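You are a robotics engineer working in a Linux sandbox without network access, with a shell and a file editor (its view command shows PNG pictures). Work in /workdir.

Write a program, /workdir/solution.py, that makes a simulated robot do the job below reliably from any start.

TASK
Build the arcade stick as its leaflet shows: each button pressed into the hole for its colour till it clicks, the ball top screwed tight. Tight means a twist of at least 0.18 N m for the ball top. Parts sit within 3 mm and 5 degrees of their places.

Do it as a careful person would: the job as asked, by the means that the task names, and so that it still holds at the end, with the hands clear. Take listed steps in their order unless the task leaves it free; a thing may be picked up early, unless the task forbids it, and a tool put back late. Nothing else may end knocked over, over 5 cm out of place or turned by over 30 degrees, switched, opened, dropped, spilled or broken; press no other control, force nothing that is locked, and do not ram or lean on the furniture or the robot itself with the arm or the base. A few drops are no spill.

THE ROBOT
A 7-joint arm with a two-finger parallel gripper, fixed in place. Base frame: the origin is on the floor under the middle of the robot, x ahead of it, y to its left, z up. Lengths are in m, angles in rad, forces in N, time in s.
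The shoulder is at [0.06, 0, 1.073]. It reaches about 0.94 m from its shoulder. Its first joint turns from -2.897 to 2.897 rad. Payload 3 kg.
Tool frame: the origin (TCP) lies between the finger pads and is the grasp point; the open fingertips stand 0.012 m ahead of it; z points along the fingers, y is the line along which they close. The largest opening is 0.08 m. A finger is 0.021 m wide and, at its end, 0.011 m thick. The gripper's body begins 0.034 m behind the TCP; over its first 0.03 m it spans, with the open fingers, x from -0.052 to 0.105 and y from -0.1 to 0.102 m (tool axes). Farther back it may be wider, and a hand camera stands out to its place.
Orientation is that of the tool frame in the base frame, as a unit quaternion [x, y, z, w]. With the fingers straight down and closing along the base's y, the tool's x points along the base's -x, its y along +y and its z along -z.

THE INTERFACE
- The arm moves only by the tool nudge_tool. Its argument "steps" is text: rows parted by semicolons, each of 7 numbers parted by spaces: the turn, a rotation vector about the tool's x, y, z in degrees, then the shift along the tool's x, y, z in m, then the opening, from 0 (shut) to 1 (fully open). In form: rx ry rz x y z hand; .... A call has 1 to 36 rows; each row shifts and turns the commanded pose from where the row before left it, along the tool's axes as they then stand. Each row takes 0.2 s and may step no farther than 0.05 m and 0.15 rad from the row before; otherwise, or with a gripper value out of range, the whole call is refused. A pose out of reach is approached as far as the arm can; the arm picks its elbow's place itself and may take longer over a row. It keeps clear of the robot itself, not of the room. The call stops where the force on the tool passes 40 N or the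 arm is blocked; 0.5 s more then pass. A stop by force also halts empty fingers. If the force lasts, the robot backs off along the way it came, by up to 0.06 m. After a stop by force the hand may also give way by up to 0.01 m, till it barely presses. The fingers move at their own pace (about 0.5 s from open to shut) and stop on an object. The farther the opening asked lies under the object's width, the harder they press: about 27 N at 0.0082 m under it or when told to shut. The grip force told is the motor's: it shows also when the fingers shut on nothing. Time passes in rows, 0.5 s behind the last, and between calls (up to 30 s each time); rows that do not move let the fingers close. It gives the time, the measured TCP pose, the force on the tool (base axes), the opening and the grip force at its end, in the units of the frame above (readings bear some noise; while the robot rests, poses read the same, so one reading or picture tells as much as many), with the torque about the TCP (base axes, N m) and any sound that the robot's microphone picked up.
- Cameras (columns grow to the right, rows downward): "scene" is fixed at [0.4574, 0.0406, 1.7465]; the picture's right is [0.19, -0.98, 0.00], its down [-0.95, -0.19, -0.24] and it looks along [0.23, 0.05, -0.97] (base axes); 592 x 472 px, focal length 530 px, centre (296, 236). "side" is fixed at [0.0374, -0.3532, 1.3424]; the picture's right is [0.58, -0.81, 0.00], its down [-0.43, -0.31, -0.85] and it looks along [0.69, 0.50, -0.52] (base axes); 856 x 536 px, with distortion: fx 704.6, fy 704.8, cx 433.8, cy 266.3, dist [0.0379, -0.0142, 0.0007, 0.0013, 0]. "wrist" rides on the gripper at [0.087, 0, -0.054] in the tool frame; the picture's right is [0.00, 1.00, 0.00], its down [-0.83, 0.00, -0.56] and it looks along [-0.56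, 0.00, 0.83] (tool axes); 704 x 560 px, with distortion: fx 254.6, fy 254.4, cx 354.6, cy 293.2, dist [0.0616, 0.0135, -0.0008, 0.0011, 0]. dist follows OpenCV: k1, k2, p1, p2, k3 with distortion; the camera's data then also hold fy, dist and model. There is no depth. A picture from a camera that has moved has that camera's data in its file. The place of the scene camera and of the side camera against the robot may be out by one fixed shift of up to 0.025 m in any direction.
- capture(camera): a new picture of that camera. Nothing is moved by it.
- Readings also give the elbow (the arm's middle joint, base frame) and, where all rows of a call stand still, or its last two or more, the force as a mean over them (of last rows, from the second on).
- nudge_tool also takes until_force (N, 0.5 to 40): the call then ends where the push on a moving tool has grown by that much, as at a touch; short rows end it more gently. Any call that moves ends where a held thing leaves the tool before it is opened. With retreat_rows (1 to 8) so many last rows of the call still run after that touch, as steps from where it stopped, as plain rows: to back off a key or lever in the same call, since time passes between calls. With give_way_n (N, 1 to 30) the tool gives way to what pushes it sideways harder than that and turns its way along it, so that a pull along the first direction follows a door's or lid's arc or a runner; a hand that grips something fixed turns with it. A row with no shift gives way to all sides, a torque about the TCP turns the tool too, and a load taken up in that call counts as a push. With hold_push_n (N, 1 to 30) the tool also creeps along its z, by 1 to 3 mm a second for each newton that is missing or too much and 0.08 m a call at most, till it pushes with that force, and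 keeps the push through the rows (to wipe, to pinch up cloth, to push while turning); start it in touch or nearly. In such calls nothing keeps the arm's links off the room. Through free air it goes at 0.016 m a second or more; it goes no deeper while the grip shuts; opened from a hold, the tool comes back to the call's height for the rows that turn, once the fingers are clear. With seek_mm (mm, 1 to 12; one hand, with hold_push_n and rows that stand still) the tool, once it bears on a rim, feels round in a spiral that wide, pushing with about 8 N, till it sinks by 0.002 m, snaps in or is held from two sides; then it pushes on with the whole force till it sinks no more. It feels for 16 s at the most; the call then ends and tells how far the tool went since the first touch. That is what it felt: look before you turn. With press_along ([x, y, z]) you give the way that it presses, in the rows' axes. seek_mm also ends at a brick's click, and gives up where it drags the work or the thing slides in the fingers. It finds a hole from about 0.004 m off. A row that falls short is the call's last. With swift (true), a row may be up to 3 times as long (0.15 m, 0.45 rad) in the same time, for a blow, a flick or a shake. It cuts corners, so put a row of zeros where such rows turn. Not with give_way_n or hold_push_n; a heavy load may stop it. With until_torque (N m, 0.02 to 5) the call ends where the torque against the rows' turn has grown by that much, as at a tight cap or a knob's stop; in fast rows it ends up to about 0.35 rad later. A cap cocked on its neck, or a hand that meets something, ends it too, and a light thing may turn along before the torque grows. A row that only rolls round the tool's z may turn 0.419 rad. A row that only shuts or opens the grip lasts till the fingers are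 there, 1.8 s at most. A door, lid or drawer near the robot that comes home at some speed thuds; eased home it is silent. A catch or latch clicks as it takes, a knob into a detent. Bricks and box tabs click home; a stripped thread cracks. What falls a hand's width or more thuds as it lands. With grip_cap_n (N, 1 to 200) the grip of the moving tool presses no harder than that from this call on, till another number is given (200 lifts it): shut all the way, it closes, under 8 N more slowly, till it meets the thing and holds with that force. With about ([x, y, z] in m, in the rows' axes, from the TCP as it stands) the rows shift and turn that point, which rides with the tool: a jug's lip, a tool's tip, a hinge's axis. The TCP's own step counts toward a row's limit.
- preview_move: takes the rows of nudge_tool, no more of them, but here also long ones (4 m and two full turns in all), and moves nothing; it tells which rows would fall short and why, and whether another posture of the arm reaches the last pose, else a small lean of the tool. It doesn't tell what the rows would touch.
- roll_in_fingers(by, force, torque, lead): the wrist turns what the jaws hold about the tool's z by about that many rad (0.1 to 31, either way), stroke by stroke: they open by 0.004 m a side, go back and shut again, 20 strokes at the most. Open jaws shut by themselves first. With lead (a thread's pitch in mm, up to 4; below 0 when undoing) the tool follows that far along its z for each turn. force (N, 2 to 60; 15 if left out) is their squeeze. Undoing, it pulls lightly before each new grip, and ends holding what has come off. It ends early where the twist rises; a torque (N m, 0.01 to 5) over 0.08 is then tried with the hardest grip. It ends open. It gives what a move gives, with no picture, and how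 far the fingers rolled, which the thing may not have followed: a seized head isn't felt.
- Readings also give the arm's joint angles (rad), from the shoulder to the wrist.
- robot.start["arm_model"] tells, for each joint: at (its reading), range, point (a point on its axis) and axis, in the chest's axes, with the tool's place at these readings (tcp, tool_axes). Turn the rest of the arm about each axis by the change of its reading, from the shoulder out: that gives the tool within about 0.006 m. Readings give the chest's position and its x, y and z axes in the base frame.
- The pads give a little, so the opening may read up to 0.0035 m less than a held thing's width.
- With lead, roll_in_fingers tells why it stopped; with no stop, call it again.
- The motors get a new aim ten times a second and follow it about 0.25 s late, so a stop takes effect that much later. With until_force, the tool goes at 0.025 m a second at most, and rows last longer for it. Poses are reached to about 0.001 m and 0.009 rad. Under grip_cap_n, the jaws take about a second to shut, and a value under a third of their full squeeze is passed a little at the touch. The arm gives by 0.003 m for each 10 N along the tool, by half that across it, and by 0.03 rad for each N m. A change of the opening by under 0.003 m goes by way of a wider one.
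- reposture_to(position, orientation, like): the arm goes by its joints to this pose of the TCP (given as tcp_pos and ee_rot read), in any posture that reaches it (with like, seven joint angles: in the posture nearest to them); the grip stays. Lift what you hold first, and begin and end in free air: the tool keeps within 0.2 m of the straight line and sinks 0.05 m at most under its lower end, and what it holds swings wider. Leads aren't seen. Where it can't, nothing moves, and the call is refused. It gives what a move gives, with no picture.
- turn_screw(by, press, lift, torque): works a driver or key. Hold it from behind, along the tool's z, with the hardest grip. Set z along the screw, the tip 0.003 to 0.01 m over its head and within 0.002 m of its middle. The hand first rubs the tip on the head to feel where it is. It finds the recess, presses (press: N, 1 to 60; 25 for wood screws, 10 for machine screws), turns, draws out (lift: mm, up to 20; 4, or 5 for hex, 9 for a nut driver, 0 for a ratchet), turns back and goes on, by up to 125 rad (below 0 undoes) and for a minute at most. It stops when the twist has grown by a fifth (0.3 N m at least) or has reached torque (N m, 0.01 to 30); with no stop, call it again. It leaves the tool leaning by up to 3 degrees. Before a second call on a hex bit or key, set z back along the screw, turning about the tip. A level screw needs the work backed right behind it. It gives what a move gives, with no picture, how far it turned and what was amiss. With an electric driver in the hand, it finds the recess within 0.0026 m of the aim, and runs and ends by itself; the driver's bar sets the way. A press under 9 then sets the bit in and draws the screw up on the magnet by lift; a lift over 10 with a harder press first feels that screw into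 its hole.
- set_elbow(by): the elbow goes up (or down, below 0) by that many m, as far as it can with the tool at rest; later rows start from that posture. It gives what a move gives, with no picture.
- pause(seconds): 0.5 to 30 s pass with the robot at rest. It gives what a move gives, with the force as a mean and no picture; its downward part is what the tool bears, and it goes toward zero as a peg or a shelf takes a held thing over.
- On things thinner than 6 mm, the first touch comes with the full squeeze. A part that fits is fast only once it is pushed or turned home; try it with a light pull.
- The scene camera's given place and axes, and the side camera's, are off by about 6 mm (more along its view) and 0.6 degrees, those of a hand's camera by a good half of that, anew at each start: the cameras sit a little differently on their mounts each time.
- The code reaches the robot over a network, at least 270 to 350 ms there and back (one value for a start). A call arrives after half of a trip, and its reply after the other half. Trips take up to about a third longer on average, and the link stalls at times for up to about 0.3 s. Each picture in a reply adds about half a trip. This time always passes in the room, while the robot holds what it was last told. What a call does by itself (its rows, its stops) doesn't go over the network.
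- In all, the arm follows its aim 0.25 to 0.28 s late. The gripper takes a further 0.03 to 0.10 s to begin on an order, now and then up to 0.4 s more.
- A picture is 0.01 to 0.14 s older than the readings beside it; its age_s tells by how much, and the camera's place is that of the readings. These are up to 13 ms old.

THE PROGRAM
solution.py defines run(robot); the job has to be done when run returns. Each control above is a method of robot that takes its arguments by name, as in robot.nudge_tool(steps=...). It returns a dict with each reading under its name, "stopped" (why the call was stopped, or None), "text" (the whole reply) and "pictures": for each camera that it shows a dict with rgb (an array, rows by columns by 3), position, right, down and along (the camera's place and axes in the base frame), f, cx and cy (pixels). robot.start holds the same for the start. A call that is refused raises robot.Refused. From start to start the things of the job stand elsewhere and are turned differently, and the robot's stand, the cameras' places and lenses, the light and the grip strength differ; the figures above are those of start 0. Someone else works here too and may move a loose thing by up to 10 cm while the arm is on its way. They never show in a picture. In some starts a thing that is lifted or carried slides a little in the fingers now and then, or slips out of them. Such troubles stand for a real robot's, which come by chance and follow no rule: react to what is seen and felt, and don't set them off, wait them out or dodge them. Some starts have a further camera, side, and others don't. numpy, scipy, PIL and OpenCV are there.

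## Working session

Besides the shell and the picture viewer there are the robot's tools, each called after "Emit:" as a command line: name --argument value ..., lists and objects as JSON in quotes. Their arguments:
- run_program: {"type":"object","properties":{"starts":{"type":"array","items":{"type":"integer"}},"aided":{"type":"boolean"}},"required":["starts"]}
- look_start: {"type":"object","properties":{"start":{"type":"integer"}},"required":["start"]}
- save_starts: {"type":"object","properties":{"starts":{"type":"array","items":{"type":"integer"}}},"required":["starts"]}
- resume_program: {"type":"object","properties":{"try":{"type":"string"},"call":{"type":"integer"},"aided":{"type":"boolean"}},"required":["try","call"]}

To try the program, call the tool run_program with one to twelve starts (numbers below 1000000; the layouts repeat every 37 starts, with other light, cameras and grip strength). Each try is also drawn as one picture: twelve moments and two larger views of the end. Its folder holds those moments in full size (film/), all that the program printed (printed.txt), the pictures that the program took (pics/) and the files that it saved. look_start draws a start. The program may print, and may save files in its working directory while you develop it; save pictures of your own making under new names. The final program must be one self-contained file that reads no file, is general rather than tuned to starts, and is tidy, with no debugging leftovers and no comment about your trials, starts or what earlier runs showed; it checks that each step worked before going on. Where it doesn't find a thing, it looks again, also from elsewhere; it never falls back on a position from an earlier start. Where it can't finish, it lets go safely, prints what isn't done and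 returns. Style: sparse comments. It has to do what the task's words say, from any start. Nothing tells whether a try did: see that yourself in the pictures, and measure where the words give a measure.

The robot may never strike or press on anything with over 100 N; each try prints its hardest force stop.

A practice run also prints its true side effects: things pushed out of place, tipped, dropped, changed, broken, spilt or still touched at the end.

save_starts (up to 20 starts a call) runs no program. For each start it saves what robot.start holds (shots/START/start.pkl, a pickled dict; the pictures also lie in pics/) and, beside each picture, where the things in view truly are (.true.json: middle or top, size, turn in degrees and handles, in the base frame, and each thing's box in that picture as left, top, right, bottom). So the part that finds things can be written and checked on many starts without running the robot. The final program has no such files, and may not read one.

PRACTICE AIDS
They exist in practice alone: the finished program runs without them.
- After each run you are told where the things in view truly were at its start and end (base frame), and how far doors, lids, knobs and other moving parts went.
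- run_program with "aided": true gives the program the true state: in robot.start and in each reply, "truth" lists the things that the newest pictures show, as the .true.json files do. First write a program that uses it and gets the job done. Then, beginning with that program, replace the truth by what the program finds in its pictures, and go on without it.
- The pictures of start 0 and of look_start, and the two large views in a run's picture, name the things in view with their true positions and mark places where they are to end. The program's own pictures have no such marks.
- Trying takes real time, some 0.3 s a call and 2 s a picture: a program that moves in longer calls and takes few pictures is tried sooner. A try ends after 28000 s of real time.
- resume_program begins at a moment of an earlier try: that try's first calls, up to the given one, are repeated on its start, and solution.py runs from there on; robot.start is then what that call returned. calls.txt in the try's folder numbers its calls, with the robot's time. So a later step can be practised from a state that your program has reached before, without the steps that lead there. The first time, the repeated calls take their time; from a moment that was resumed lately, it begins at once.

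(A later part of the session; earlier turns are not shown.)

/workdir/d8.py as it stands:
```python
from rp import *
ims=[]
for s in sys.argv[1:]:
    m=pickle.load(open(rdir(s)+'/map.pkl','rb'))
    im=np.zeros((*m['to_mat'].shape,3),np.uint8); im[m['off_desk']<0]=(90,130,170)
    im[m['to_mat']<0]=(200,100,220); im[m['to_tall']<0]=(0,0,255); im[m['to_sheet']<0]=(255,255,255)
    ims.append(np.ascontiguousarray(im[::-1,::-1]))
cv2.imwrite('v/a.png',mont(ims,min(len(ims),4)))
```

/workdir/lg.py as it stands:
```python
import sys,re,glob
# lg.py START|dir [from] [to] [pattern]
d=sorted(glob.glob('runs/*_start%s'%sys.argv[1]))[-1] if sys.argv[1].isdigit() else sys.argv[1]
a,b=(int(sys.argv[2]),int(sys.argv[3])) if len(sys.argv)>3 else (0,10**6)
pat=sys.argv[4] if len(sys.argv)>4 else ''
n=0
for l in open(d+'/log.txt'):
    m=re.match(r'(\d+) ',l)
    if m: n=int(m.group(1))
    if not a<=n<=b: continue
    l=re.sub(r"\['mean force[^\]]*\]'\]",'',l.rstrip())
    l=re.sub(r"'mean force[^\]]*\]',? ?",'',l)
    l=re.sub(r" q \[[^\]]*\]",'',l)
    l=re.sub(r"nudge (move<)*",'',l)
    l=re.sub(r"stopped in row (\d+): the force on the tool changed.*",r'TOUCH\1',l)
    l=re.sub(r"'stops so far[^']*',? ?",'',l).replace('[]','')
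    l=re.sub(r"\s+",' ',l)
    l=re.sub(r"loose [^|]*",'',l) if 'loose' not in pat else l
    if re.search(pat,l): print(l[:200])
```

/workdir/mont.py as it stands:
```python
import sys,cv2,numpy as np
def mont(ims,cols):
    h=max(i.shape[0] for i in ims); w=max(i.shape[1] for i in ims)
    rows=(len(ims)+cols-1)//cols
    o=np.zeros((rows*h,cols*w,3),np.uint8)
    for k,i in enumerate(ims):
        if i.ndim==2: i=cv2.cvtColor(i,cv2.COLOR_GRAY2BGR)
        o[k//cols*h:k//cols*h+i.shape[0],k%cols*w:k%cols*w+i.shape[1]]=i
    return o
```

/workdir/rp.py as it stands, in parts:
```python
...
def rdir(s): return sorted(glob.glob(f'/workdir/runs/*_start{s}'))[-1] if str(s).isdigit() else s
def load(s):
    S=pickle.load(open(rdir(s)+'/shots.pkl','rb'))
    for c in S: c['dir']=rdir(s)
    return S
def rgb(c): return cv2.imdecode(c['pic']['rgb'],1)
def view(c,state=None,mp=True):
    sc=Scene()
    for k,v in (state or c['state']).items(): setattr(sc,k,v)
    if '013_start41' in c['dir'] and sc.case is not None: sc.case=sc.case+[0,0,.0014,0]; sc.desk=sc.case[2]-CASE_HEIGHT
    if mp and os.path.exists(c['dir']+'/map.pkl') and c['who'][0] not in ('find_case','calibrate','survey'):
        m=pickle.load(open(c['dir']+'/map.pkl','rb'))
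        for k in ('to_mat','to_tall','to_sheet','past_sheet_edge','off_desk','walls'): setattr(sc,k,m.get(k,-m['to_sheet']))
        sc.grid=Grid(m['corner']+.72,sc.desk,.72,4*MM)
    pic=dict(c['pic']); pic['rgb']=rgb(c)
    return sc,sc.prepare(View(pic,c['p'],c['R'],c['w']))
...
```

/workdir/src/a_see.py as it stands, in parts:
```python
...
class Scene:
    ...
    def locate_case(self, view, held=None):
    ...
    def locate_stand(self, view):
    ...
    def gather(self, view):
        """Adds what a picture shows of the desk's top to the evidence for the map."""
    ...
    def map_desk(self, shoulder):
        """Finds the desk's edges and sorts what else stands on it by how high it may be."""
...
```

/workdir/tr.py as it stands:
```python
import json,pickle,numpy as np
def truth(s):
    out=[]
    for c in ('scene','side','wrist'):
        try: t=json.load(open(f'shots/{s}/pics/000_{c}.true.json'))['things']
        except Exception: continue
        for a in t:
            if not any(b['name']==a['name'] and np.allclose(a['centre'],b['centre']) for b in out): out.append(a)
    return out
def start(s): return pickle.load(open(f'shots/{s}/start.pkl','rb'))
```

Emit:
run_program --starts '[91,109,93,101,86,104,94,76,80,95]' --aided true

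```text
start 91: the program ran to its end; ended at 203 s after 75 calls; force stops 0; side effects: as washer is still touched; picture: runs/019_start91/film.png
truly, at the start (base frame, m): arcade stick case middle [0.52, 0.284, 0.786], turned -180.0 degrees; shaft sleeve middle [0.641, 0.49, 0.754], turned 22.0 degrees; dust washer middle [0.544, 0.507, 0.763], turned -98.0 degrees; arcade button middle [0.326, 0.435, 0.753], turned 62.0 degrees; arcade button middle [0.465, 0.458, 0.753], turned 149.0 degrees; arcade button middle [0.374, 0.707, 0.753], turned 41.0 degrees; arcade button middle [0.296, 0.584, 0.753], turned -21.0 degrees; arcade button middle [0.512, 0.686, 0.753], turned 171.0 degrees; arcade button middle [0.385, 0.562, 0.753], turned 105.0 degrees; arcade button middle [0.392, 0.462, 0.753], turned 27.0 degrees; arcade button middle [0.436, 0.639, 0.753], turned -2.0 degrees; small start button middle [0.632, 0.654, 0.753], turned 145.0 degrees; ball top middle [0.439, 0.701, 0.756], turned 126.0 degrees; memory stick middle [0.448, 0.069, 0.769], turned -90.0 degrees; memory stick middle [0.448, 0.019, 0.769], turned -90.0 degrees; thumb nut middle [0.325, 0.07, 0.762], turned -90.0 degrees
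truly, at the end (base frame, m): arcade stick case middle [0.52, 0.284, 0.786], turned -180.0 degrees; shaft sleeve middle [0.642, 0.49, 0.754], turned 21.0 degrees; dust washer middle [0.543, 0.505, 0.877], turned -98.0 degrees; arcade button middle [0.326, 0.435, 0.753], turned 62.0 degrees; arcade button middle [0.464, 0.457, 0.753], turned 149.0 degrees; arcade button middle [0.374, 0.707, 0.753], turned 41.0 degrees; arcade button middle [0.296, 0.584, 0.753], turned -21.0 degrees; arcade button middle [0.512, 0.686, 0.753], turned 171.0 degrees; arcade button middle [0.385, 0.562, 0.753], turned 105.0 degrees; arcade button middle [0.392, 0.462, 0.753], turned 27.0 degrees; arcade button middle [0.436, 0.639, 0.753], turned -2.0 degrees; small start button middle [0.632, 0.654, 0.753], turned 145.0 degrees; ball top middle [0.439, 0.701, 0.756], turned 126.0 degrees; peg stand middle [0.545, 0.512, 0.753], turned -98.0 degrees; leaflet middle [0.793, 0.416, 0.873], turned -86.0 degrees; alarm clock middle [0.874, 0.664, 0.816], turned -106.0 degrees
start the fingers met something
again@38: the fingers met something
calls 75 pics 31 simt 202.3 cpu 55

start 109: the program ran to its end; ended at 203 s after 72 calls; force stops 0; side effects: as washer is still touched; picture: runs/019_start109/film.png
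truly, at the start (base frame, m): arcade stick case middle [0.45, -0.136, 0.786], turned -137.0 degrees; shaft sleeve middle [0.642, -0.053, 0.747], turned 30.0 degrees; dust washer middle [0.736, -0.047, 0.763], turned -146.0 degrees; arcade button middle [0.667, -0.234, 0.753], turned 172.0 degrees; arcade button middle [0.486, 0.083, 0.753], turned -131.0 degrees; arcade button middle [0.79, 0.114, 0.753], turned 8.0 degrees; arcade button middle [0.66, 0.068, 0.753], turned 121.0 degrees; arcade button middle [0.554, 0.138, 0.753], turned 137.0 degrees; arcade button middle [0.754, -0.159, 0.753], turned 70.0 degrees; arcade button middle [0.604, -0.198, 0.753], turned -163.0 degrees; arcade button middle [0.89, 0.016, 0.753], turned -143.0 degrees; small start button middle [0.595, -0.027, 0.753], turned 118.0 degrees; ball top middle [0.697, 0.216, 0.756], turned 30.0 degrees; thumb nut middle [0.244, -0.216, 0.762], turned -135.0 degrees; memory stick middle [0.33, -0.304, 0.769], turned -135.0 degrees; thumb nut middle [0.218, -0.241, 0.762], turned -135.0 degrees
truly, at the end (base frame, m): arcade stick case middle [0.45, -0.136, 0.786], turned -137.0 degrees; shaft sleeve middle [0.642, -0.053, 0.747], turned 30.0 degrees; dust washer middle [0.737, -0.043, 0.875], turned -151.0 degrees; arcade button middle [0.667, -0.234, 0.753], turned 172.0 degrees; arcade button middle [0.482, 0.08, 0.753], turned -131.0 degrees; arcade button middle [0.79, 0.114, 0.753], turned 8.0 degrees; arcade button middle [0.66, 0.068, 0.753], turned 121.0 degrees; arcade button middle [0.554, 0.138, 0.753], turned 137.0 degrees; arcade button middle [0.754, -0.159, 0.753], turned 70.0 degrees; arcade button middle [0.604, -0.198, 0.753], turned -163.0 degrees; arcade button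 middle [0.89, 0.016, 0.753], turned -143.0 degrees; small start button middle [0.594, -0.026, 0.753], turned 119.0 degrees; ball top middle [0.697, 0.216, 0.756], turned 30.0 degrees; peg stand middle [0.74, -0.043, 0.753], turned -146.0 degrees; leaflet middle [0.833, -0.297, 0.873], turned -134.0 degrees; alarm clock middle [1.071, -0.192, 0.816], turned -154.0 degrees
sleeve no free way
again@48: no free way
calls 72 pics 30 simt 201.9 cpu 60

start 93: the program ran to its end; ended at 240 s after 83 calls; force stops 0; side effects: as washer is still touched; picture: runs/019_start93/film.png
truly, at the start (base frame, m): arcade stick case middle [0.198, -0.501, 0.786], turned -178.0 degrees; shaft sleeve middle [0.419, -0.751, 0.754], turned -116.0 degrees; dust washer middle [0.432, -0.664, 0.763], turned 179.0 degrees; arcade button middle [0.476, -0.486, 0.753], turned 164.0 degrees; arcade button middle [0.581, -0.375, 0.753], turned 91.0 degrees; arcade button middle [0.36, -0.738, 0.753], turned -51.0 degrees; arcade button middle [0.491, -0.407, 0.753], turned -16.0 degrees; arcade button middle [0.444, -0.584, 0.753], turned -61.0 degrees; arcade button middle [0.391, -0.482, 0.753], turned 35.0 degrees; arcade button middle [0.583, -0.48, 0.753], turned -10.0 degrees; arcade button middle [0.169, -0.681, 0.753], turned 125.0 degrees; small start button middle [0.466, -0.739, 0.753], turned 0.0 degrees; ball top middle [0.533, -0.564, 0.756], turned 54.0 degrees
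truly, at the end (base frame, m): arcade stick case middle [0.198, -0.501, 0.786], turned -178.0 degrees; shaft sleeve middle [0.419, -0.749, 0.754], turned -115.0 degrees; dust washer middle [0.433, -0.664, 0.876], turned 179.0 degrees; arcade button middle [0.476, -0.486, 0.753], turned 164.0 degrees; arcade button middle [0.581, -0.375, 0.753], turned 91.0 degrees; arcade button middle [0.36, -0.738, 0.753], turned -51.0 degrees; arcade button middle [0.491, -0.407, 0.753], turned -16.0 degrees; arcade button middle [0.444, -0.584, 0.753], turned -61.0 degrees; arcade button middle [0.391, -0.482, 0.753], turned 35.0 degrees; arcade button middle [0.583, -0.48, 0.753], turned -10.0 degrees; arcade button middle [0.17, -0.683, 0.753], turned 128.0 degrees; small start button middle [0.467, -0.738, 0.753], turned 0.0 degrees; ball top middle [0.533, -0.564, 0.756], turned 54.0 degrees; peg stand middle [0.437, -0.664, 0.753], turned 179.0 degrees; leaflet middle [0.316, -0.913, 0.873], turned -176.0 degrees; alarm clock middle [0.564, -0.996, 0.816], turned 164.0 degrees
calls 83 pics 33 simt 239.8 cpu 62

start 101: the program ran to its end; ended at 245 s after 85 calls; force stops 0; side effects: as washer is still touched; picture: runs/019_start101/film.png
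truly, at the start (base frame, m): arcade stick case middle [0.116, -0.432, 0.786], turned 172.0 degrees; shaft sleeve middle [0.295, -0.489, 0.754], turned -82.0 degrees; dust washer middle [0.403, -0.564, 0.763], turned -177.0 degrees; arcade button middle [0.419, -0.37, 0.753], turned -114.0 degrees; arcade button middle [0.349, -0.315, 0.753], turned -173.0 degrees; arcade button middle [0.391, -0.643, 0.753], turned 136.0 degrees; arcade button middle [0.548, -0.288, 0.753], turned -171.0 degrees; arcade button middle [0.529, -0.656, 0.753], turned -159.0 degrees; arcade button middle [0.183, -0.619, 0.753], turned -145.0 degrees; arcade button middle [0.42, -0.3, 0.753], turned 13.0 degrees; arcade button middle [0.54, -0.414, 0.753], turned -9.0 degrees; small start button middle [0.399, -0.486, 0.753], turned 128.0 degrees; ball top middle [0.552, -0.521, 0.756], turned 6.0 degrees; peg stand middle [0.408, -0.563, 0.753], turned -177.0 degrees
truly, at the end (base frame, m): arcade stick case middle [0.116, -0.432, 0.786], turned 172.0 degrees; shaft sleeve middle [0.297, -0.488, 0.754], turned -82.0 degrees; dust washer middle [0.402, -0.562, 0.872], turned -176.0 degrees; arcade button middle [0.419, -0.37, 0.753], turned -114.0 degrees; arcade button middle [0.348, -0.315, 0.753], turned -173.0 degrees; arcade button middle [0.391, -0.643, 0.753], turned 136.0 degrees; arcade button middle [0.548, -0.288, 0.753], turned -171.0 degrees; arcade button middle [0.529, -0.656, 0.753], turned -159.0 degrees; arcade button middle [0.183, -0.619, 0.753], turned -145.0 degrees; arcade button middle [0.42, -0.3, 0.753], turned 13.0 degrees; arcade button middle [0.54, -0.414, 0.753], turned -9.0 degrees; small start button middle [0.401, -0.484, 0.753], turned 128.0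 degrees; ball top middle [0.552, -0.521, 0.756], turned 6.0 degrees; peg stand middle [0.408, -0.563, 0.753], turned -177.0 degrees; leaflet middle [0.27, -0.794, 0.873], turned 180.0 degrees; alarm clock middle [0.511, -0.895, 0.816], turned 160.0 degrees
calls 85 pics 34 simt 244.7 cpu 65

start 86: the program ran to its end; ended at 268 s after 94 calls; force stops 0; side effects: as washer is still touched; picture: runs/019_start86/film.png
truly, at the start (base frame, m): arcade stick case middle [0.353, 0.386, 0.786], turned -42.0 degrees; shaft sleeve middle [0.178, 0.66, 0.754], turned -77.0 degrees; dust washer middle [0.253, 0.716, 0.763], turned -45.0 degrees; arcade button middle [0.084, 0.621, 0.753], turned 134.0 degrees; arcade button middle [0.158, 0.464, 0.753], turned 134.0 degrees; arcade button middle [0.158, 0.551, 0.753], turned 177.0 degrees; arcade button middle [0.0, 0.619, 0.753], turned 55.0 degrees; arcade button middle [0.071, 0.493, 0.753], turned -67.0 degrees; arcade button middle [0.492, 0.499, 0.753], turned -165.0 degrees; arcade button middle [0.025, 0.557, 0.753], turned 147.0 degrees; arcade button middle [0.134, 0.797, 0.753], turned 136.0 degrees; small start button middle [0.126, 0.402, 0.753], turned -173.0 degrees; ball top middle [0.107, 0.703, 0.756], turned -170.0 degrees; memory stick middle [0.516, 0.259, 0.769], turned -45.0 degrees; thumb nut middle [0.428, 0.173, 0.762], turned -45.0 degrees; memory stick middle [0.551, 0.224, 0.769], turned -45.0 degrees
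truly, at the end (base frame, m): arcade stick case middle [0.353, 0.386, 0.786], turned -42.0 degrees; shaft sleeve middle [0.177, 0.659, 0.754], turned -77.0 degrees; dust washer middle [0.255, 0.717, 0.876], turned -45.0 degrees; arcade button middle [0.084, 0.621, 0.753], turned 134.0 degrees; arcade button middle [0.158, 0.464, 0.753], turned 134.0 degrees; arcade button middle [0.158, 0.551, 0.753], turned 177.0 degrees; arcade button middle [0.0, 0.619, 0.753], turned 55.0 degrees; arcade button middle [0.071, 0.493, 0.753], turned -67.0 degrees; arcade button middle [0.492, 0.499, 0.753], turned -165.0 degrees; arcade button middle [0.025, 0.557, 0.753], turned 147.0 degrees; arcade button middle [0.134, 0.797, 0.753], turned 136.0 degrees; small start button middle [0.126, 0.403, 0.753], turned -173.0 degrees; ball top middle [0.107, 0.703, 0.756], turned -170.0 degrees; peg stand middle [0.249, 0.72, 0.753], turned -45.0 degrees; leaflet middle [0.502, 0.755, 0.873], turned -43.0 degrees; alarm clock middle [0.394, 0.993, 0.816], turned -63.0 degrees
orange the part does not stay in place
again@81: the part does not stay in place
calls 94 pics 40 simt 267.0 cpu 73

start 104: the program ran to its end; ended at 244 s after 87 calls; force stops 0; side effects: as washer is still touched; picture: runs/019_start104/film.png
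truly, at the start (base frame, m): arcade stick case middle [0.494, 0.223, 0.786], turned 168.0 degrees; shaft sleeve middle [0.689, 0.474, 0.754], turned 90.0 degrees; dust washer middle [0.612, 0.51, 0.763], turned -86.0 degrees; arcade button middle [0.392, 0.633, 0.753], turned -131.0 degrees; arcade button middle [0.414, 0.43, 0.753], turned 54.0 degrees; arcade button middle [0.566, 0.658, 0.753], turned 159.0 degrees; arcade button middle [0.345, 0.56, 0.753], turned 164.0 degrees; arcade button middle [0.478, 0.622, 0.753], turned 89.0 degrees; arcade button middle [0.5, 0.423, 0.753], turned 169.0 degrees; arcade button middle [0.33, 0.456, 0.753], turned -95.0 degrees; arcade button middle [0.708, 0.368, 0.753], turned -60.0 degrees; small start button middle [0.396, 0.491, 0.753], turned 46.0 degrees; ball top middle [0.329, 0.631, 0.756], turned -42.0 degrees; thumb nut middle [0.375, 0.02, 0.762], turned -90.0 degrees; memory stick middle [0.498, 0.019, 0.769], turned -90.0 degrees; thumb nut middle [0.375, -0.016, 0.762], turned -90.0 degrees
truly, at the end (base frame, m): arcade stick case middle [0.494, 0.223, 0.786], turned 168.0 degrees; shaft sleeve middle [0.687, 0.474, 0.754], turned 91.0 degrees; dust washer middle [0.611, 0.51, 0.877], turned -86.0 degrees; arcade button middle [0.392, 0.633, 0.753], turned -131.0 degrees; arcade button middle [0.414, 0.43, 0.753], turned 54.0 degrees; arcade button middle [0.566, 0.658, 0.753], turned 159.0 degrees; arcade button middle [0.345, 0.56, 0.753], turned 164.0 degrees; arcade button middle [0.478, 0.622, 0.753], turned 89.0 degrees; arcade button middle [0.5, 0.423, 0.753], turned 169.0 degrees; arcade button middle [0.33, 0.456, 0.753], turned -95.0 degrees; arcade button middle [0.707, 0.369, 0.753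], turned -59.0 degrees; small start button middle [0.395, 0.492, 0.753], turned 32.0 degrees; ball top middle [0.329, 0.631, 0.756], turned -42.0 degrees; peg stand middle [0.612, 0.515, 0.753], turned -86.0 degrees; leaflet middle [0.85, 0.36, 0.873], turned -90.0 degrees; alarm clock middle [0.948, 0.602, 0.816], turned -110.0 degrees
calls 87 pics 35 simt 243.8 cpu 70

start 94: the program ran to its end; ended at 221 s after 78 calls; force stops 0; side effects: as washer is still touched; picture: runs/019_start94/film.png
truly, at the start (base frame, m): arcade stick case middle [0.532, 0.147, 0.786], turned -168.0 degrees; shaft sleeve middle [0.609, 0.583, 0.754], turned 138.0 degrees; dust washer middle [0.618, 0.435, 0.763], turned -90.0 degrees; arcade button middle [0.502, 0.473, 0.753], turned -97.0 degrees; arcade button middle [0.369, 0.428, 0.753], turned -65.0 degrees; arcade button middle [0.501, 0.377, 0.753], turned -99.0 degrees; arcade button middle [0.685, 0.466, 0.753], turned 50.0 degrees; arcade button middle [0.412, 0.54, 0.753], turned 77.0 degrees; arcade button middle [0.444, 0.425, 0.753], turned -40.0 degrees; arcade button middle [0.315, 0.217, 0.753], turned 75.0 degrees; arcade button middle [0.504, 0.545, 0.753], turned -53.0 degrees; small start button middle [0.503, 0.309, 0.753], turned 116.0 degrees; ball top middle [0.438, 0.604, 0.756], turned -15.0 degrees; memory stick middle [0.498, -0.031, 0.769], turned -90.0 degrees; thumb nut middle [0.375, -0.03, 0.762], turned -90.0 degrees; memory stick middle [0.498, -0.081, 0.769], turned -90.0 degrees
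truly, at the end (base frame, m): arcade stick case middle [0.532, 0.147, 0.786], turned -168.0 degrees; shaft sleeve middle [0.699, 0.614, 0.754], turned 138.0 degrees; dust washer middle [0.618, 0.437, 0.874], turned -90.0 degrees; arcade button middle [0.502, 0.473, 0.753], turned -97.0 degrees; arcade button middle [0.369, 0.428, 0.753], turned -65.0 degrees; arcade button middle [0.501, 0.377, 0.753], turned -99.0 degrees; arcade button middle [0.685, 0.466, 0.753], turned 50.0 degrees; arcade button middle [0.412, 0.54, 0.753], turned 77.0 degrees; arcade button middle [0.444, 0.425, 0.753], turned -40.0 degrees; arcade button middle [0.315, 0.217, 0.753], turned 75.0 degrees; arcade button middle [0.505, 0.545, 0.753], turned -53.0 degrees; small start button middle [0.505, 0.308, 0.753], turned 116.0 degrees; ball top middle [0.438, 0.604, 0.756], turned -15.0 degrees; peg stand middle [0.618, 0.44, 0.753], turned -90.0 degrees; leaflet middle [0.836, 0.309, 0.873], turned -93.0 degrees; alarm clock middle [0.948, 0.545, 0.816], turned -113.0 degrees
sleeve no free way
again@54: no free way
calls 78 pics 33 simt 220.2 cpu 64

start 76: the program ran to its end; ended at 230 s after 83 calls; force stops 0; side effects: as washer is still touched; picture: runs/019_start76/film.png
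truly, at the start (base frame, m): arcade stick case middle [0.422, 0.338, 0.786], turned -90.0 degrees; shaft sleeve middle [0.488, 0.646, 0.754], turned 125.0 degrees; dust washer middle [0.608, 0.594, 0.763], turned -83.0 degrees; arcade button middle [0.351, 0.555, 0.753], turned 44.0 degrees; arcade button middle [0.477, 0.578, 0.753], turned 111.0 degrees; arcade button middle [0.414, 0.593, 0.753], turned -53.0 degrees; arcade button middle [0.286, 0.628, 0.753], turned 115.0 degrees; arcade button middle [0.403, 0.715, 0.753], turned 95.0 degrees; arcade button middle [0.623, 0.34, 0.753], turned 132.0 degrees; arcade button middle [0.287, 0.309, 0.753], turned 10.0 degrees; arcade button middle [0.474, 0.723, 0.753], turned 172.0 degrees; small start button middle [0.34, 0.717, 0.753], turned 59.0 degrees; ball top middle [0.563, 0.374, 0.756], turned -94.0 degrees
truly, at the end (base frame, m): arcade stick case middle [0.422, 0.338, 0.786], turned -90.0 degrees; shaft sleeve middle [0.487, 0.648, 0.754], turned 125.0 degrees; dust washer middle [0.608, 0.593, 0.875], turned -83.0 degrees; arcade button middle [0.351, 0.555, 0.753], turned 44.0 degrees; arcade button middle [0.477, 0.579, 0.753], turned 111.0 degrees; arcade button middle [0.414, 0.593, 0.753], turned -53.0 degrees; arcade button middle [0.286, 0.628, 0.753], turned 115.0 degrees; arcade button middle [0.403, 0.715, 0.753], turned 95.0 degrees; arcade button middle [0.623, 0.34, 0.753], turned 132.0 degrees; arcade button middle [0.287, 0.309, 0.753], turned 10.0 degrees; arcade button middle [0.474, 0.723, 0.753], turned 172.0 degrees; small start button middle [0.34, 0.715, 0.753], turned 58.0 degrees; ball top middle [0.563, 0.374, 0.756], turned -94.0 degrees; peg stand middle [0.607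, 0.599, 0.753], turned -83.0 degrees; leaflet middle [0.778, 0.455, 0.873], turned -85.0 degrees; glue stick middle [0.675, 0.165, 0.788], turned -90.0 degrees
calls 83 pics 33 simt 228.8 cpu 61

start 80: the program ran to its end; ended at 208 s after 75 calls; force stops 0; side effects: as washer is still touched; picture: runs/019_start80/film.png
truly, at the start (base frame, m): arcade stick case middle [0.391, 0.272, 0.786], turned -89.0 degrees; shaft sleeve middle [0.43, 0.547, 0.754], turned -110.0 degrees; dust washer middle [0.541, 0.498, 0.763], turned -90.0 degrees; arcade button middle [0.32, 0.479, 0.753], turned 65.0 degrees; arcade button middle [0.393, 0.673, 0.753], turned -56.0 degrees; arcade button middle [0.627, 0.444, 0.753], turned -134.0 degrees; arcade button middle [0.455, 0.615, 0.753], turned 71.0 degrees; arcade button middle [0.369, 0.583, 0.753], turned 70.0 degrees; arcade button middle [0.653, 0.609, 0.753], turned -13.0 degrees; arcade button middle [0.428, 0.49, 0.753], turned -91.0 degrees; arcade button middle [0.59, 0.241, 0.753], turned -18.0 degrees; small start button middle [0.655, 0.315, 0.753], turned -160.0 degrees; ball top middle [0.568, 0.645, 0.756], turned -73.0 degrees; peg stand middle [0.541, 0.503, 0.753], turned -90.0 degrees; thumb nut middle [0.325, 0.02, 0.762], turned -90.0 degrees
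truly, at the end (base frame, m): arcade stick case middle [0.391, 0.272, 0.786], turned -89.0 degrees; shaft sleeve middle [0.432, 0.545, 0.754], turned -110.0 degrees; dust washer middle [0.541, 0.499, 0.875], turned -90.0 degrees; arcade button middle [0.32, 0.479, 0.753], turned 65.0 degrees; arcade button middle [0.393, 0.673, 0.753], turned -56.0 degrees; arcade button middle [0.627, 0.444, 0.753], turned -134.0 degrees; arcade button middle [0.455, 0.615, 0.753], turned 71.0 degrees; arcade button middle [0.369, 0.583, 0.753], turned 70.0 degrees; arcade button middle [0.653, 0.609, 0.753], turned -13.0 degrees; arcade button middle [0.428, 0.49, 0.753], turned -91.0 degrees; arcade button middle [0.59, 0.241, 0.753], turned -18.0 degrees; small start button middle [0.654, 0.315, 0.753], turned -160.0 degrees; ball top middle [0.568, 0.645, 0.756], turned -73.0 degrees; peg stand middle [0.541, 0.503, 0.753], turned -90.0 degrees; leaflet middle [0.8, 0.351, 0.873], turned -88.0 degrees; alarm clock middle [0.891, 0.596, 0.816], turned -108.0 degrees
orange something is in the way
again@64: something is in the way
calls 75 pics 31 simt 206.8 cpu 57

start 95: the program ran to its end; ended at 224 s after 78 calls; force stops 1, the hardest at 62 N; side effects: as washer is still touched; picture: runs/019_start95/film.png
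truly, at the start (base frame, m): arcade stick case middle [0.337, 0.375, 0.786], turned -44.0 degrees; shaft sleeve middle [0.463, 0.453, 0.754], turned 133.0 degrees; dust washer middle [0.263, 0.661, 0.763], turned -45.0 degrees; arcade button middle [0.419, 0.655, 0.753], turned 121.0 degrees; arcade button middle [0.149, 0.599, 0.753], turned -85.0 degrees; arcade button middle [0.061, 0.559, 0.753], turned -106.0 degrees; arcade button middle [0.051, 0.668, 0.753], turned -121.0 degrees; arcade button middle [0.104, 0.46, 0.753], turned -84.0 degrees; arcade button middle [0.013, 0.602, 0.753], turned -163.0 degrees; arcade button middle [0.209, 0.623, 0.753], turned 50.0 degrees; arcade button middle [0.175, 0.508, 0.753], turned -156.0 degrees; small start button middle [0.472, 0.517, 0.753], turned 178.0 degrees; ball top middle [0.132, 0.682, 0.756], turned 49.0 degrees; memory stick middle [0.516, 0.259, 0.769], turned -45.0 degrees; thumb nut middle [0.428, 0.173, 0.762], turned -45.0 degrees; memory stick middle [0.551, 0.224, 0.769], turned -45.0 degrees
truly, at the end (base frame, m): arcade stick case middle [0.288, 0.378, 0.786], turned -44.0 degrees; shaft sleeve middle [0.463, 0.453, 0.754], turned 133.0 degrees; dust washer middle [0.262, 0.659, 0.874], turned -45.0 degrees; arcade button middle [0.419, 0.655, 0.753], turned 121.0 degrees; arcade button middle [0.149, 0.599, 0.753], turned -85.0 degrees; arcade button middle [0.061, 0.559, 0.753], turned -106.0 degrees; arcade button middle [0.051, 0.668, 0.753], turned -121.0 degrees; arcade button middle [0.104, 0.46, 0.753], turned -84.0 degrees; arcade button middle [0.013, 0.602, 0.753], turned -163.0 degrees; arcade button middle [0.209, 0.623, 0.753], turned 50.0 degrees; arcade button middle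 [0.175, 0.508, 0.753], turned -156.0 degrees; small start button middle [0.472, 0.516, 0.753], turned 178.0 degrees; ball top middle [0.132, 0.682, 0.756], turned 49.0 degrees; peg stand middle [0.26, 0.664, 0.753], turned -45.0 degrees; leaflet middle [0.511, 0.764, 0.873], turned -44.0 degrees; alarm clock middle [0.408, 1.004, 0.816], turned -64.0 degrees
orange the fingers met something
again@67: the fingers met something
calls 78 pics 32 simt 223.3 cpu 64
```

```bash
cd /workdir && python lg.py 91 33 38 | grep -v "LOOK"; echo; python lg.py 109 47 48 'plan|PLAN|case'; echo; python lg.py 86 60 81 'plan|loose' | cut -c1-170; echo; python lg.py 94 50 54 'plan|PLAN|case'; echo;  python lg.py 80 60 64; echo; python lg.py 95 62 67; python d8.py 91 109 86 94 80 95 93 101
```

```text
 case False [519.6 283.2 794.1] [-0.4 -0.8] 
 plan [632. 654. 766.5] spin 11 pitch -25 legs 4 gaps [22 99 99 2 9 19 99 99 99 8]
34 pick t99 rows 7 [631. 653.7 884.9] F [-0.4, 0.0, -0.7] Mz -0.01 w38.3 
 case False [519.6 283.2 794.1] [-0.4 -0.8] | near start [632. 654. 753.] err[0. 0. 0.] tilt0
 plan [632. 654. 766.5] spin 11 pitch -25 legs 4 gaps [22 99 99 2 9 19 99 99 99 7]
36 feel<pick t106 rows 21 [632.6 655.7 793.9] F [-0.1, -0.5, -0.5] Mz 0.02 w38.3 
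 case False [519.6 283.2 794.1] [-0.4 -0.8] | near start [632. 654. 753.] err[0. 0. 0.] tilt0
 plan [632. 654. 766.5] spin 11 pitch -25 legs 4 gaps [22 99 99 2 9 19 99 99 99 7]
38 feel<pick t111 rows 17 [631.8 655. 777.9] F [-0.3, -0.4, 0.2] Mz -0.02 w38.3 ["TOUCH11
!!!! SETBACK the fingers met something

 NO PLAN [ 0.6 -0. 0.8 2.2 -0.6] [179.1 272.4 321.3 195.4 5.5 22.9 999. -13.3 74.7 13.4]

 plan [133.4 794.8 766.8] spin 50 pitch -25 legs 4 gaps [ 7 99 99 58 10 6 99 99 99 14]
 case False [354.3 385.6 793.9] [ 1.3 -0.4] loose ba96 or91 te96 pu89 or88 ye87 te87 ye87 pu86 st90 sl90 wa90 | near orange [134.3 796.2 753.3] err[ 0.3 -0.8 0.3] tilt0
 plan [134.3 796.2 766.8] spin 50 pitch -25 legs 4 gaps [ 7 99 99 56 10 6 99 99 99 13]
 case False [354.3 385.6 793.9] [ 1.3 -0.4] loose or80 te96 ba96 pu89 or88 ye87 te87 ye87 pu86 st90 sl90 wa90 | near orange [136.2 794.3 753.3] err[ 2.2 -2.7 0.3] tilt0
 plan [136.2 794.3 766.8] spin 50 pitch -20 legs 4 gaps [ 4 99 99 58 10 11 99 99 99 15]
 case False [354.3 385.6 793.9] [ 1.3 -0.4] loose ba95 or92 te96 pu89 or88 ye87 te87 ye87 pu86 st90 sl90 wa90 | near orange [134.4 796.3 753.3] err[ 0.4 -0.7 0.3] tilt0
 plan [134.4 796.3 766.8] spin 50 pitch -25 legs 4 gaps [ 7 99 99 56 10 6 99 99 99 13]
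 case False [354.3 385.6 793.9] [ 1.3 -0.4] loose ba96 or91 te96 pu89 or88 ye87 te87 ye87 pu86 st90 sl90 wa90 | near orange [134.5 796.5 753.3] err[ 0.5 -0.5 0.3] tilt0
 plan [134.5 796.5 766.8] spin 50 pitch -25 legs 4 gaps [ 6 99 99 56 10 6 99 99 99 13]
 case False [354.3 385.6 793.9] [ 1.3 -0.4] loose or80 te96 ba96 pu89 or88 ye87 te87 ye87 pu86 st90 sl90 wa90 | near orange [136.3 794.4 753.3] err[ 2.3 -2.6 0.3] tilt0
 plan [136.3 794.4 766.8] spin 50 pitch -20 legs 4 gaps [ 4 99 99 58 10 11 99 99 99 15]
 case False [354.3 385.6 793.9] [ 1.3 -0.4] loose ba96 or92 te96 pu89 or88 ye87 te87 ye87 pu86 st90 sl90 wa90 | near orange [134.5 796.3 753.3] err[ 0.5 -0.7 0.3] tilt0
 plan [134.5 796.3 766.8] spin 50 pitch -25 legs 4 gaps [ 7 99 99 56 10 6 99 99 99 13]
 case False [354.3 385.6 793.9] [ 1.3 -0.4] loose ba96 or92 te96 pu89 or88 ye87 te87 ye87 pu86 st90 sl90 wa90 | near orange [134.7 796.5 753.3] err[ 0.7 -0.5 0.3] tilt0
 plan [134.7 796.5 766.8] spin 50 pitch -25 legs 4 gaps [ 7 99 99 56 10 6 99 99 99 13]
 case False [354.3 385.6 793.9] [ 1.3 -0.4] loose or80 te96 ba96 pu89 or88 ye87 te87 ye87 pu86 st90 sl90 wa90 | near orange [136.1 794.7 753.3] err[ 2.1 -2.3 0.3] tilt0
 plan [136.1 794.7 766.8] spin 50 pitch -20 legs 4 gaps [ 3 99 99 58 10 11 99 99 99 16]
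 case False [354.3 385.6 793.9] [ 1.3 -0.4] loose ba96 or92 te96 pu89 or88 ye87 te87 ye87 pu86 st90 sl90 wa90 | near orange [134.5 796.3 753.3] err[ 0.5 -0.7 0.3] tilt0
 plan [134.5 796.3 766.8] spin 50 pitch -25 legs 4 gaps [ 7 99 99 56 10 6 99 99 99 13]
 case False [354.3 385.6 793.9] [ 1.3 -0.4] loose ba96 or91 te96 pu89 or88 ye87 te87 ye87 pu86 st90 sl90 wa90 | near orange [134.5 796.3 753.3] err[ 0.5 -0.7 0.3] tilt0

 plan [609. 583. 765.] spin 43 pitch -10 legs 4 gaps [14 99 99 68 10 24 99 99 99 30]
 case False [531.8 147.5 793.9] [-0.2 0.5] | near sleeve [609. 583. 754.] err[0. 0. 0.] tilt0
 plan [609. 583. 765.] spin 43 pitch -10 legs 4 gaps [14 99 99 68 10 24 99 99 99 30]
 case False [531.8 147.5 793.9] [-0.2 0.5] 
 NO PLAN [ 0.7 0.6 0.8 -0. -0.6] [ 10.7 614.5 549.5 87.5 11.7 116.8 999. 325.7 425.7 78.6]

60 let_go t171 rows 2 [431.2 544.5 766.3] F [-1.5, 0.1, 0.8] Mz 0.0 w21.5 
61 move t173 rows 7 [430.9 544.7 806.3] F [0.8, -1.0, -0.3] Mz 0.01 w21.5 
 plan [393.2 671.3 767.5] spin 26 pitch -25 legs 4 gaps [ 9 99 99 99 10 6 99 99 99 40]
62 pick t177 rows 12 [393.1 671.5 881.6] F [0.1, 1.2, 0.2] Mz 0.0 w44.5 
63 LOOK #25 ['pick'] cpu49
 case False [391.1 272.4 794.6] [0.1 0.4] | near orange [393.4 672.8 754. ] err[ 0.4 -0.2 1. ] tilt0
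 plan [393.4 672.8 767.5] spin 26 pitch -25 legs 4 gaps [ 7 99 99 99 10 6 99 99 99 41]
64 feel<pick t180 rows 20 [393.2 672. 881.1] F [0.1, -2.2, -1.5] Mz 0.02 w44.5 ["TOUCH3
!!!! SETBACK something is in the way

62 move t178 rows 7 [463. 453.5 805.5] F [-0.2, -0.3, 0.2] Mz 0.01 w21.6 
 plan [174.3 506.9 766.8] spin 43 pitch 0 legs 4 gaps [99 99 99 99 13 22 99 9 23 60]
63 pick t183 rows 17 [174.2 506.8 878. ] F [-0.1, -0.1, -0.8] Mz 0.02 w44.2 
64 LOOK #25 ['pick'] cpu51
 case False [336.3 374.6 793.9] [48.3 -3.4] | near orange [174.4 507.8 753.3] err[-0.6 -0.2 0.3] tilt0
 plan [174.4 507.8 766.8] spin 43 pitch 0 legs 4 gaps [99 99 99 99 13 22 99 10 23 60]
65 feel<pick t190 rows 20 [174.9 507.4 796.6] F [-0.2, -0.5, -0.2] Mz -0.02 w44.2 
66 LOOK #26 ['pick'] cpu53
 case False [336.3 374.6 793.9] [48.3 -3.4] | near orange [174.4 507.8 753.3] err[-0.6 -0.2 0.3] tilt0
 plan [174.4 507.8 766.8] spin 43 pitch 0 legs 4 gaps [99 99 99 99 13 22 99 10 23 60]
67 feel<pick t195 rows 17 [175.2 507.7 779.6] F [-0.7, -0.2, -0.1] Mz 0.02 w44.2 ["TOUCH11
!!!! SETBACK the fingers met something
```

View /workdir/v/a.png

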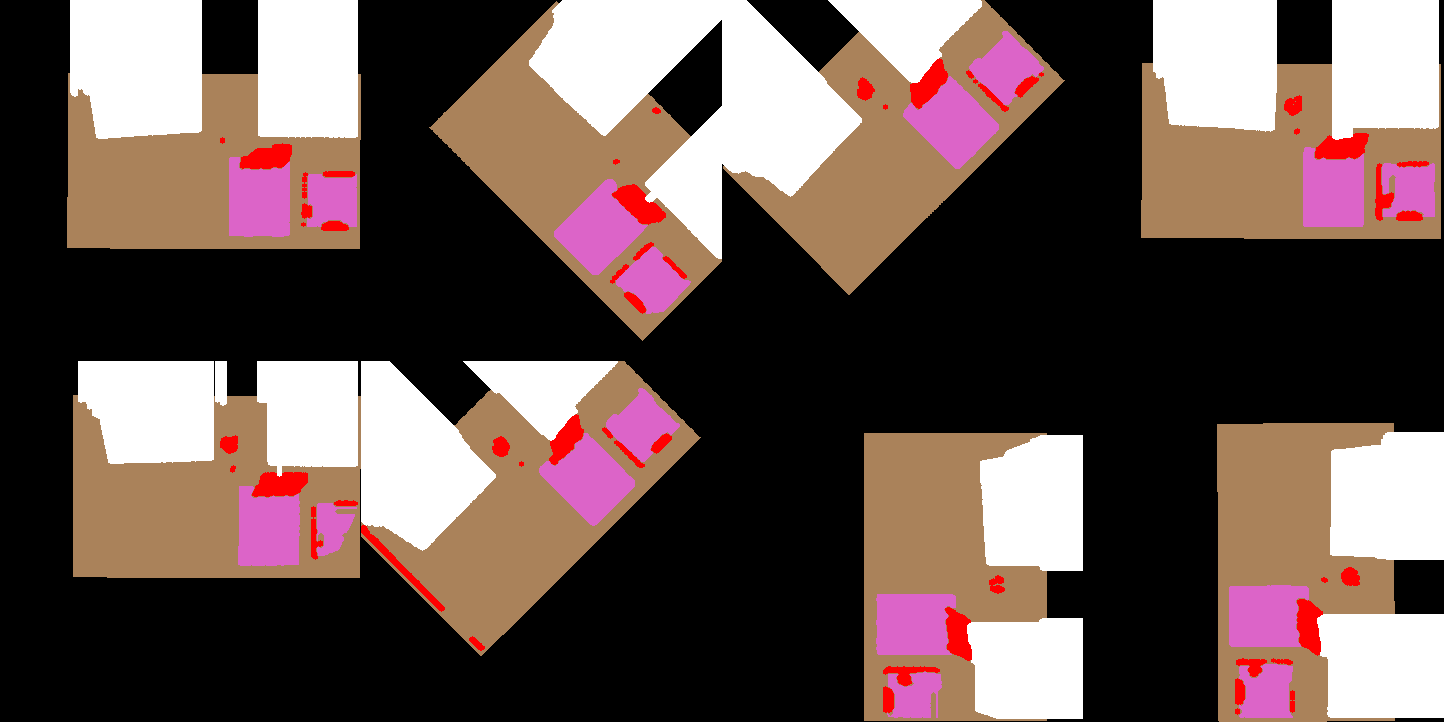

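```bash
cd /workdir
python - <<'E'
from rp import *
for s in (91,109,93,101,86,104,94,76,80,95,46,51,54):
    m=pickle.load(open(rdir(s)+'/map.pkl','rb')); n,l=m['walls']
    S=load(s); ck=[a for c in S for a in (c['truth'] or []) if 'clock' in a['name']]
    print(s,np.degrees(np.arctan2(n[:,1],n[:,0])),l*1000,(l-n@ck[0]['centre'][:2])*1000 if ck else '')
ims=[]
for s,i in ((95,25),(80,25),(94,22),(109,21),(86,28),(95,21)):
    S=load(s); im=rgb(S[i])[...,::-1].copy(); cv2.putText(im,'%d #%d'%(s,i),(5,30),0,1,(0,255,0),2); ims.append(cv2.resize(im,(466,371)))
cv2.imwrite('v/a.png',mont(ims,3))
E
python lg.py 95 30 66 'case' | cut -c1-60; grep "^6[234] " runs/019_start80/log.txt | cut -c1-200
```

```text
91 [ -0.  90. -90.] [957.3 744.9 447.1] [  83.3   80.9 1111.1]
109 [ -45.   45. -135.] [973.8 698.4 529.4] [  80.7   76.8 1150.9]
93 [   0. -180.  -90.] [ 645.   531.  1091.1] [  81.  1095.    95.1]
101 [ -89.8    0.2 -179.8] [965.1 597.2 616. ] [  67.9   90.1 1123. ]
86 [ 45. 135. -45.] [1078.6  508.4  727.9] [  97.9   84.8 1151.4]
104 [ 90. -90.  -0.] [ 693.6  506.4 1015.2] [  91.6 1108.4   67.2]
94 [ -0.  90. -90.] [1009.5  646.2  573.8] [  61.5  101.2 1118.8]
76 [ 89.5 -90.5  -0.5] [800.3 387.2 962.3] [  88.9 1098.7  111.5]
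80 [ -0.  90. -90.] [985.4 713.9 458.1] [  94.4  117.9 1054.1]
95 [ 45. 135. -45.] [1086.1  534.2  727.5] [  87.6  112.8 1148.9]
46 [  0.2  90.2 -89.8] [1058.6  642.5  527.3] [ 108.2   89.7 1080.2]
51 [ -0.  90. -90.] [1003.4  744.   420. ] [ 112.4   82.  1082. ]
54 [ -0.  90. -90.] [1022.9  746.9  445.1] [ 148.9   82.9 1109.1]
 case False [336.2 374.2 793.9] [-0.8 -0.8] 
 case True [336.1 374.4 793.9] [-0.9 -0.6] 
 case True [336.4 374.5 793.9] [-0.6 -0.5] 
 case True [336.3 374.6 793.9] [-0.7 -0.4] | near start [472
 case False [336.3 374.6 793.9] [-0.7 -0.4] | near start [47
 case False [336.3 374.6 793.9] [48.3 -3.4] | near sleeve [4
 case False [336.3 374.6 793.9] [48.3 -3.4] | near sleeve [4
 case False [336.3 374.6 793.9] [48.3 -3.4] | near orange [1
 case False [336.3 374.6 793.9] [48.3 -3.4] | near orange [1
62 nudge move<move<pick t177 rows 12 [393.1 671.5 881.6] F [0.1, 1.2, 0.2] Mz 0.0 w44.5 q [ 0.8  0.7  0.3  1.7  0.1  0.4 -0.6] ['mean force: [-0.28, 0.24, -0.07]'] 
63 LOOK #25 ['pick'] cpu49 
64 nudge move<feel<pick t180 rows 20 [393.2 672.  881.1] F [0.1, -2.2, -1.5] Mz 0.02 w44.5 q [ 0.8  0.7  0.3  1.7  0.1  0.4 -0.6] ["stopped in row 3: the force on the tool changed by as much as was as
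```

View /workdir/v/a.png

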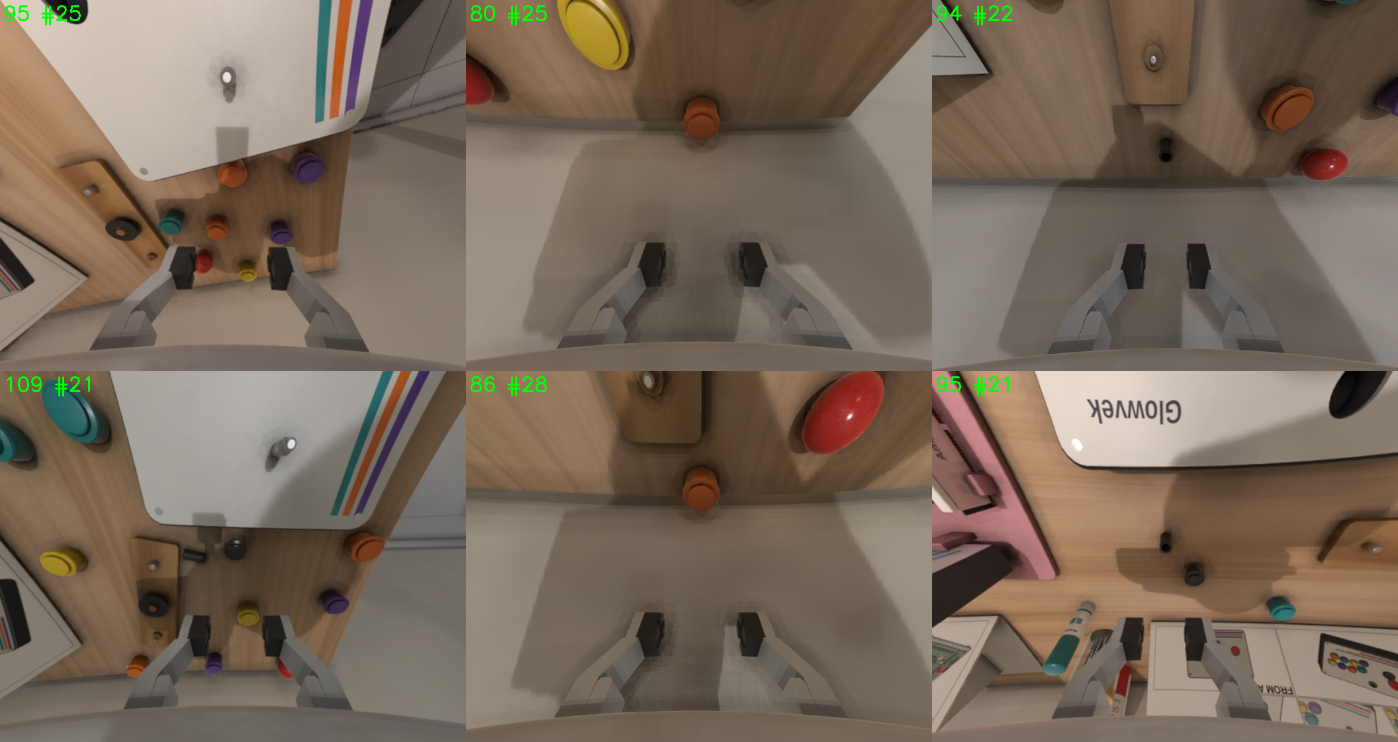

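```bash
cd /workdir && cat > d10.py <<'E'
from rp import *
from tr import start
def remap(s,upto=99):
    S=load(s); sc=None
    for c in [c for c in S if c['who'][0]=='survey' or c['who'][1:]==['tour']][:upto]:
        s2,v=view(c,mp=False)
        if sc is None: sc=s2
        sc.locate_case(v); sc.locate_stand(v); sc.gather(v)
    sc.map_desk(np.array([.06,0,1.073])); return sc
if __name__=='__main__':
    ims=[]
    for s in sys.argv[1:]:
        sc=remap(s); wood,_,_,_,seen=sc.votes
        ims+=[np.dstack([np.clip(wood/np.maximum(seen,1),0,1)*255,(wood>.6)*160,(sc.off_desk<0)*120]).astype(np.uint8)[::-1,::-1]]
        print(s,sc.walls[1]*1000)
    S=load(sys.argv[1]); c=S[10]; sc,v=view(c); im=rgb(c)[...,::-1].copy(); im[v.wood]//=2; ims.append(cv2.resize(im,(361,361)))
    cv2.imwrite('v/a.png',mont([np.ascontiguousarray(i) for i in ims],4))
E
python d10.py 80 95 104
```

```text
Traceback (most recent call last):
  File "/workdir/d10.py", line 13, in <module>
    sc=remap(s); wood,_,_,_,seen=sc.votes
  File "/workdir/d10.py", line 5, in remap
    for c in [c for c in S if c['who'][0]=='survey' or c['who'][1:]==['tour']][:upto]:
                              ~~~~~~~~^^^
IndexError: list index out of range
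```

View /workdir/v/a.png

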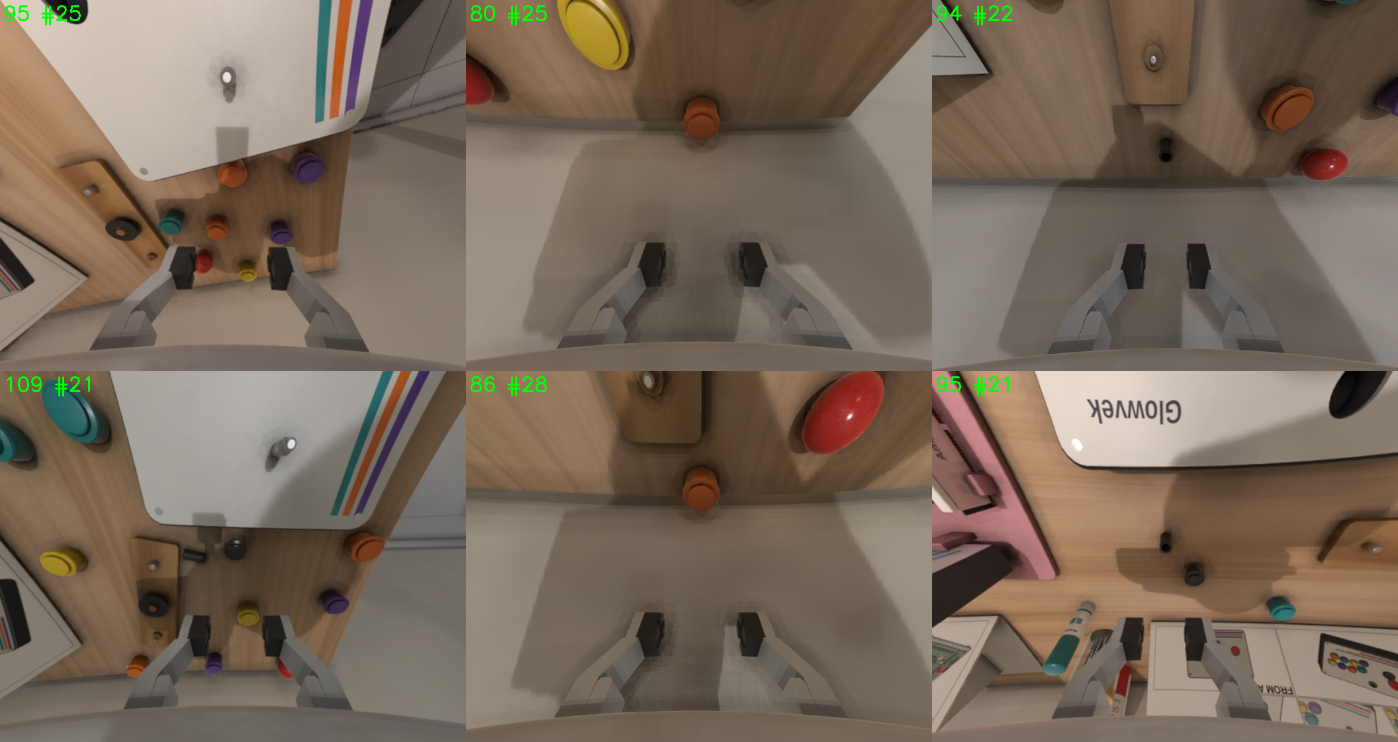

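```bash
cd /workdir && sed -i "s/    for c in S: c\['dir'\]=rdir(s)/    for c in S: c['dir']=rdir(s); c['who']=c['who'] or ['exp']/" rp.py && python d10.py 80 95 104
```

```text
80 [985.4 713.9 458.1]
95 [1086.1  534.2  727.5]
104 [ 693.6  506.4 1015.2]
```

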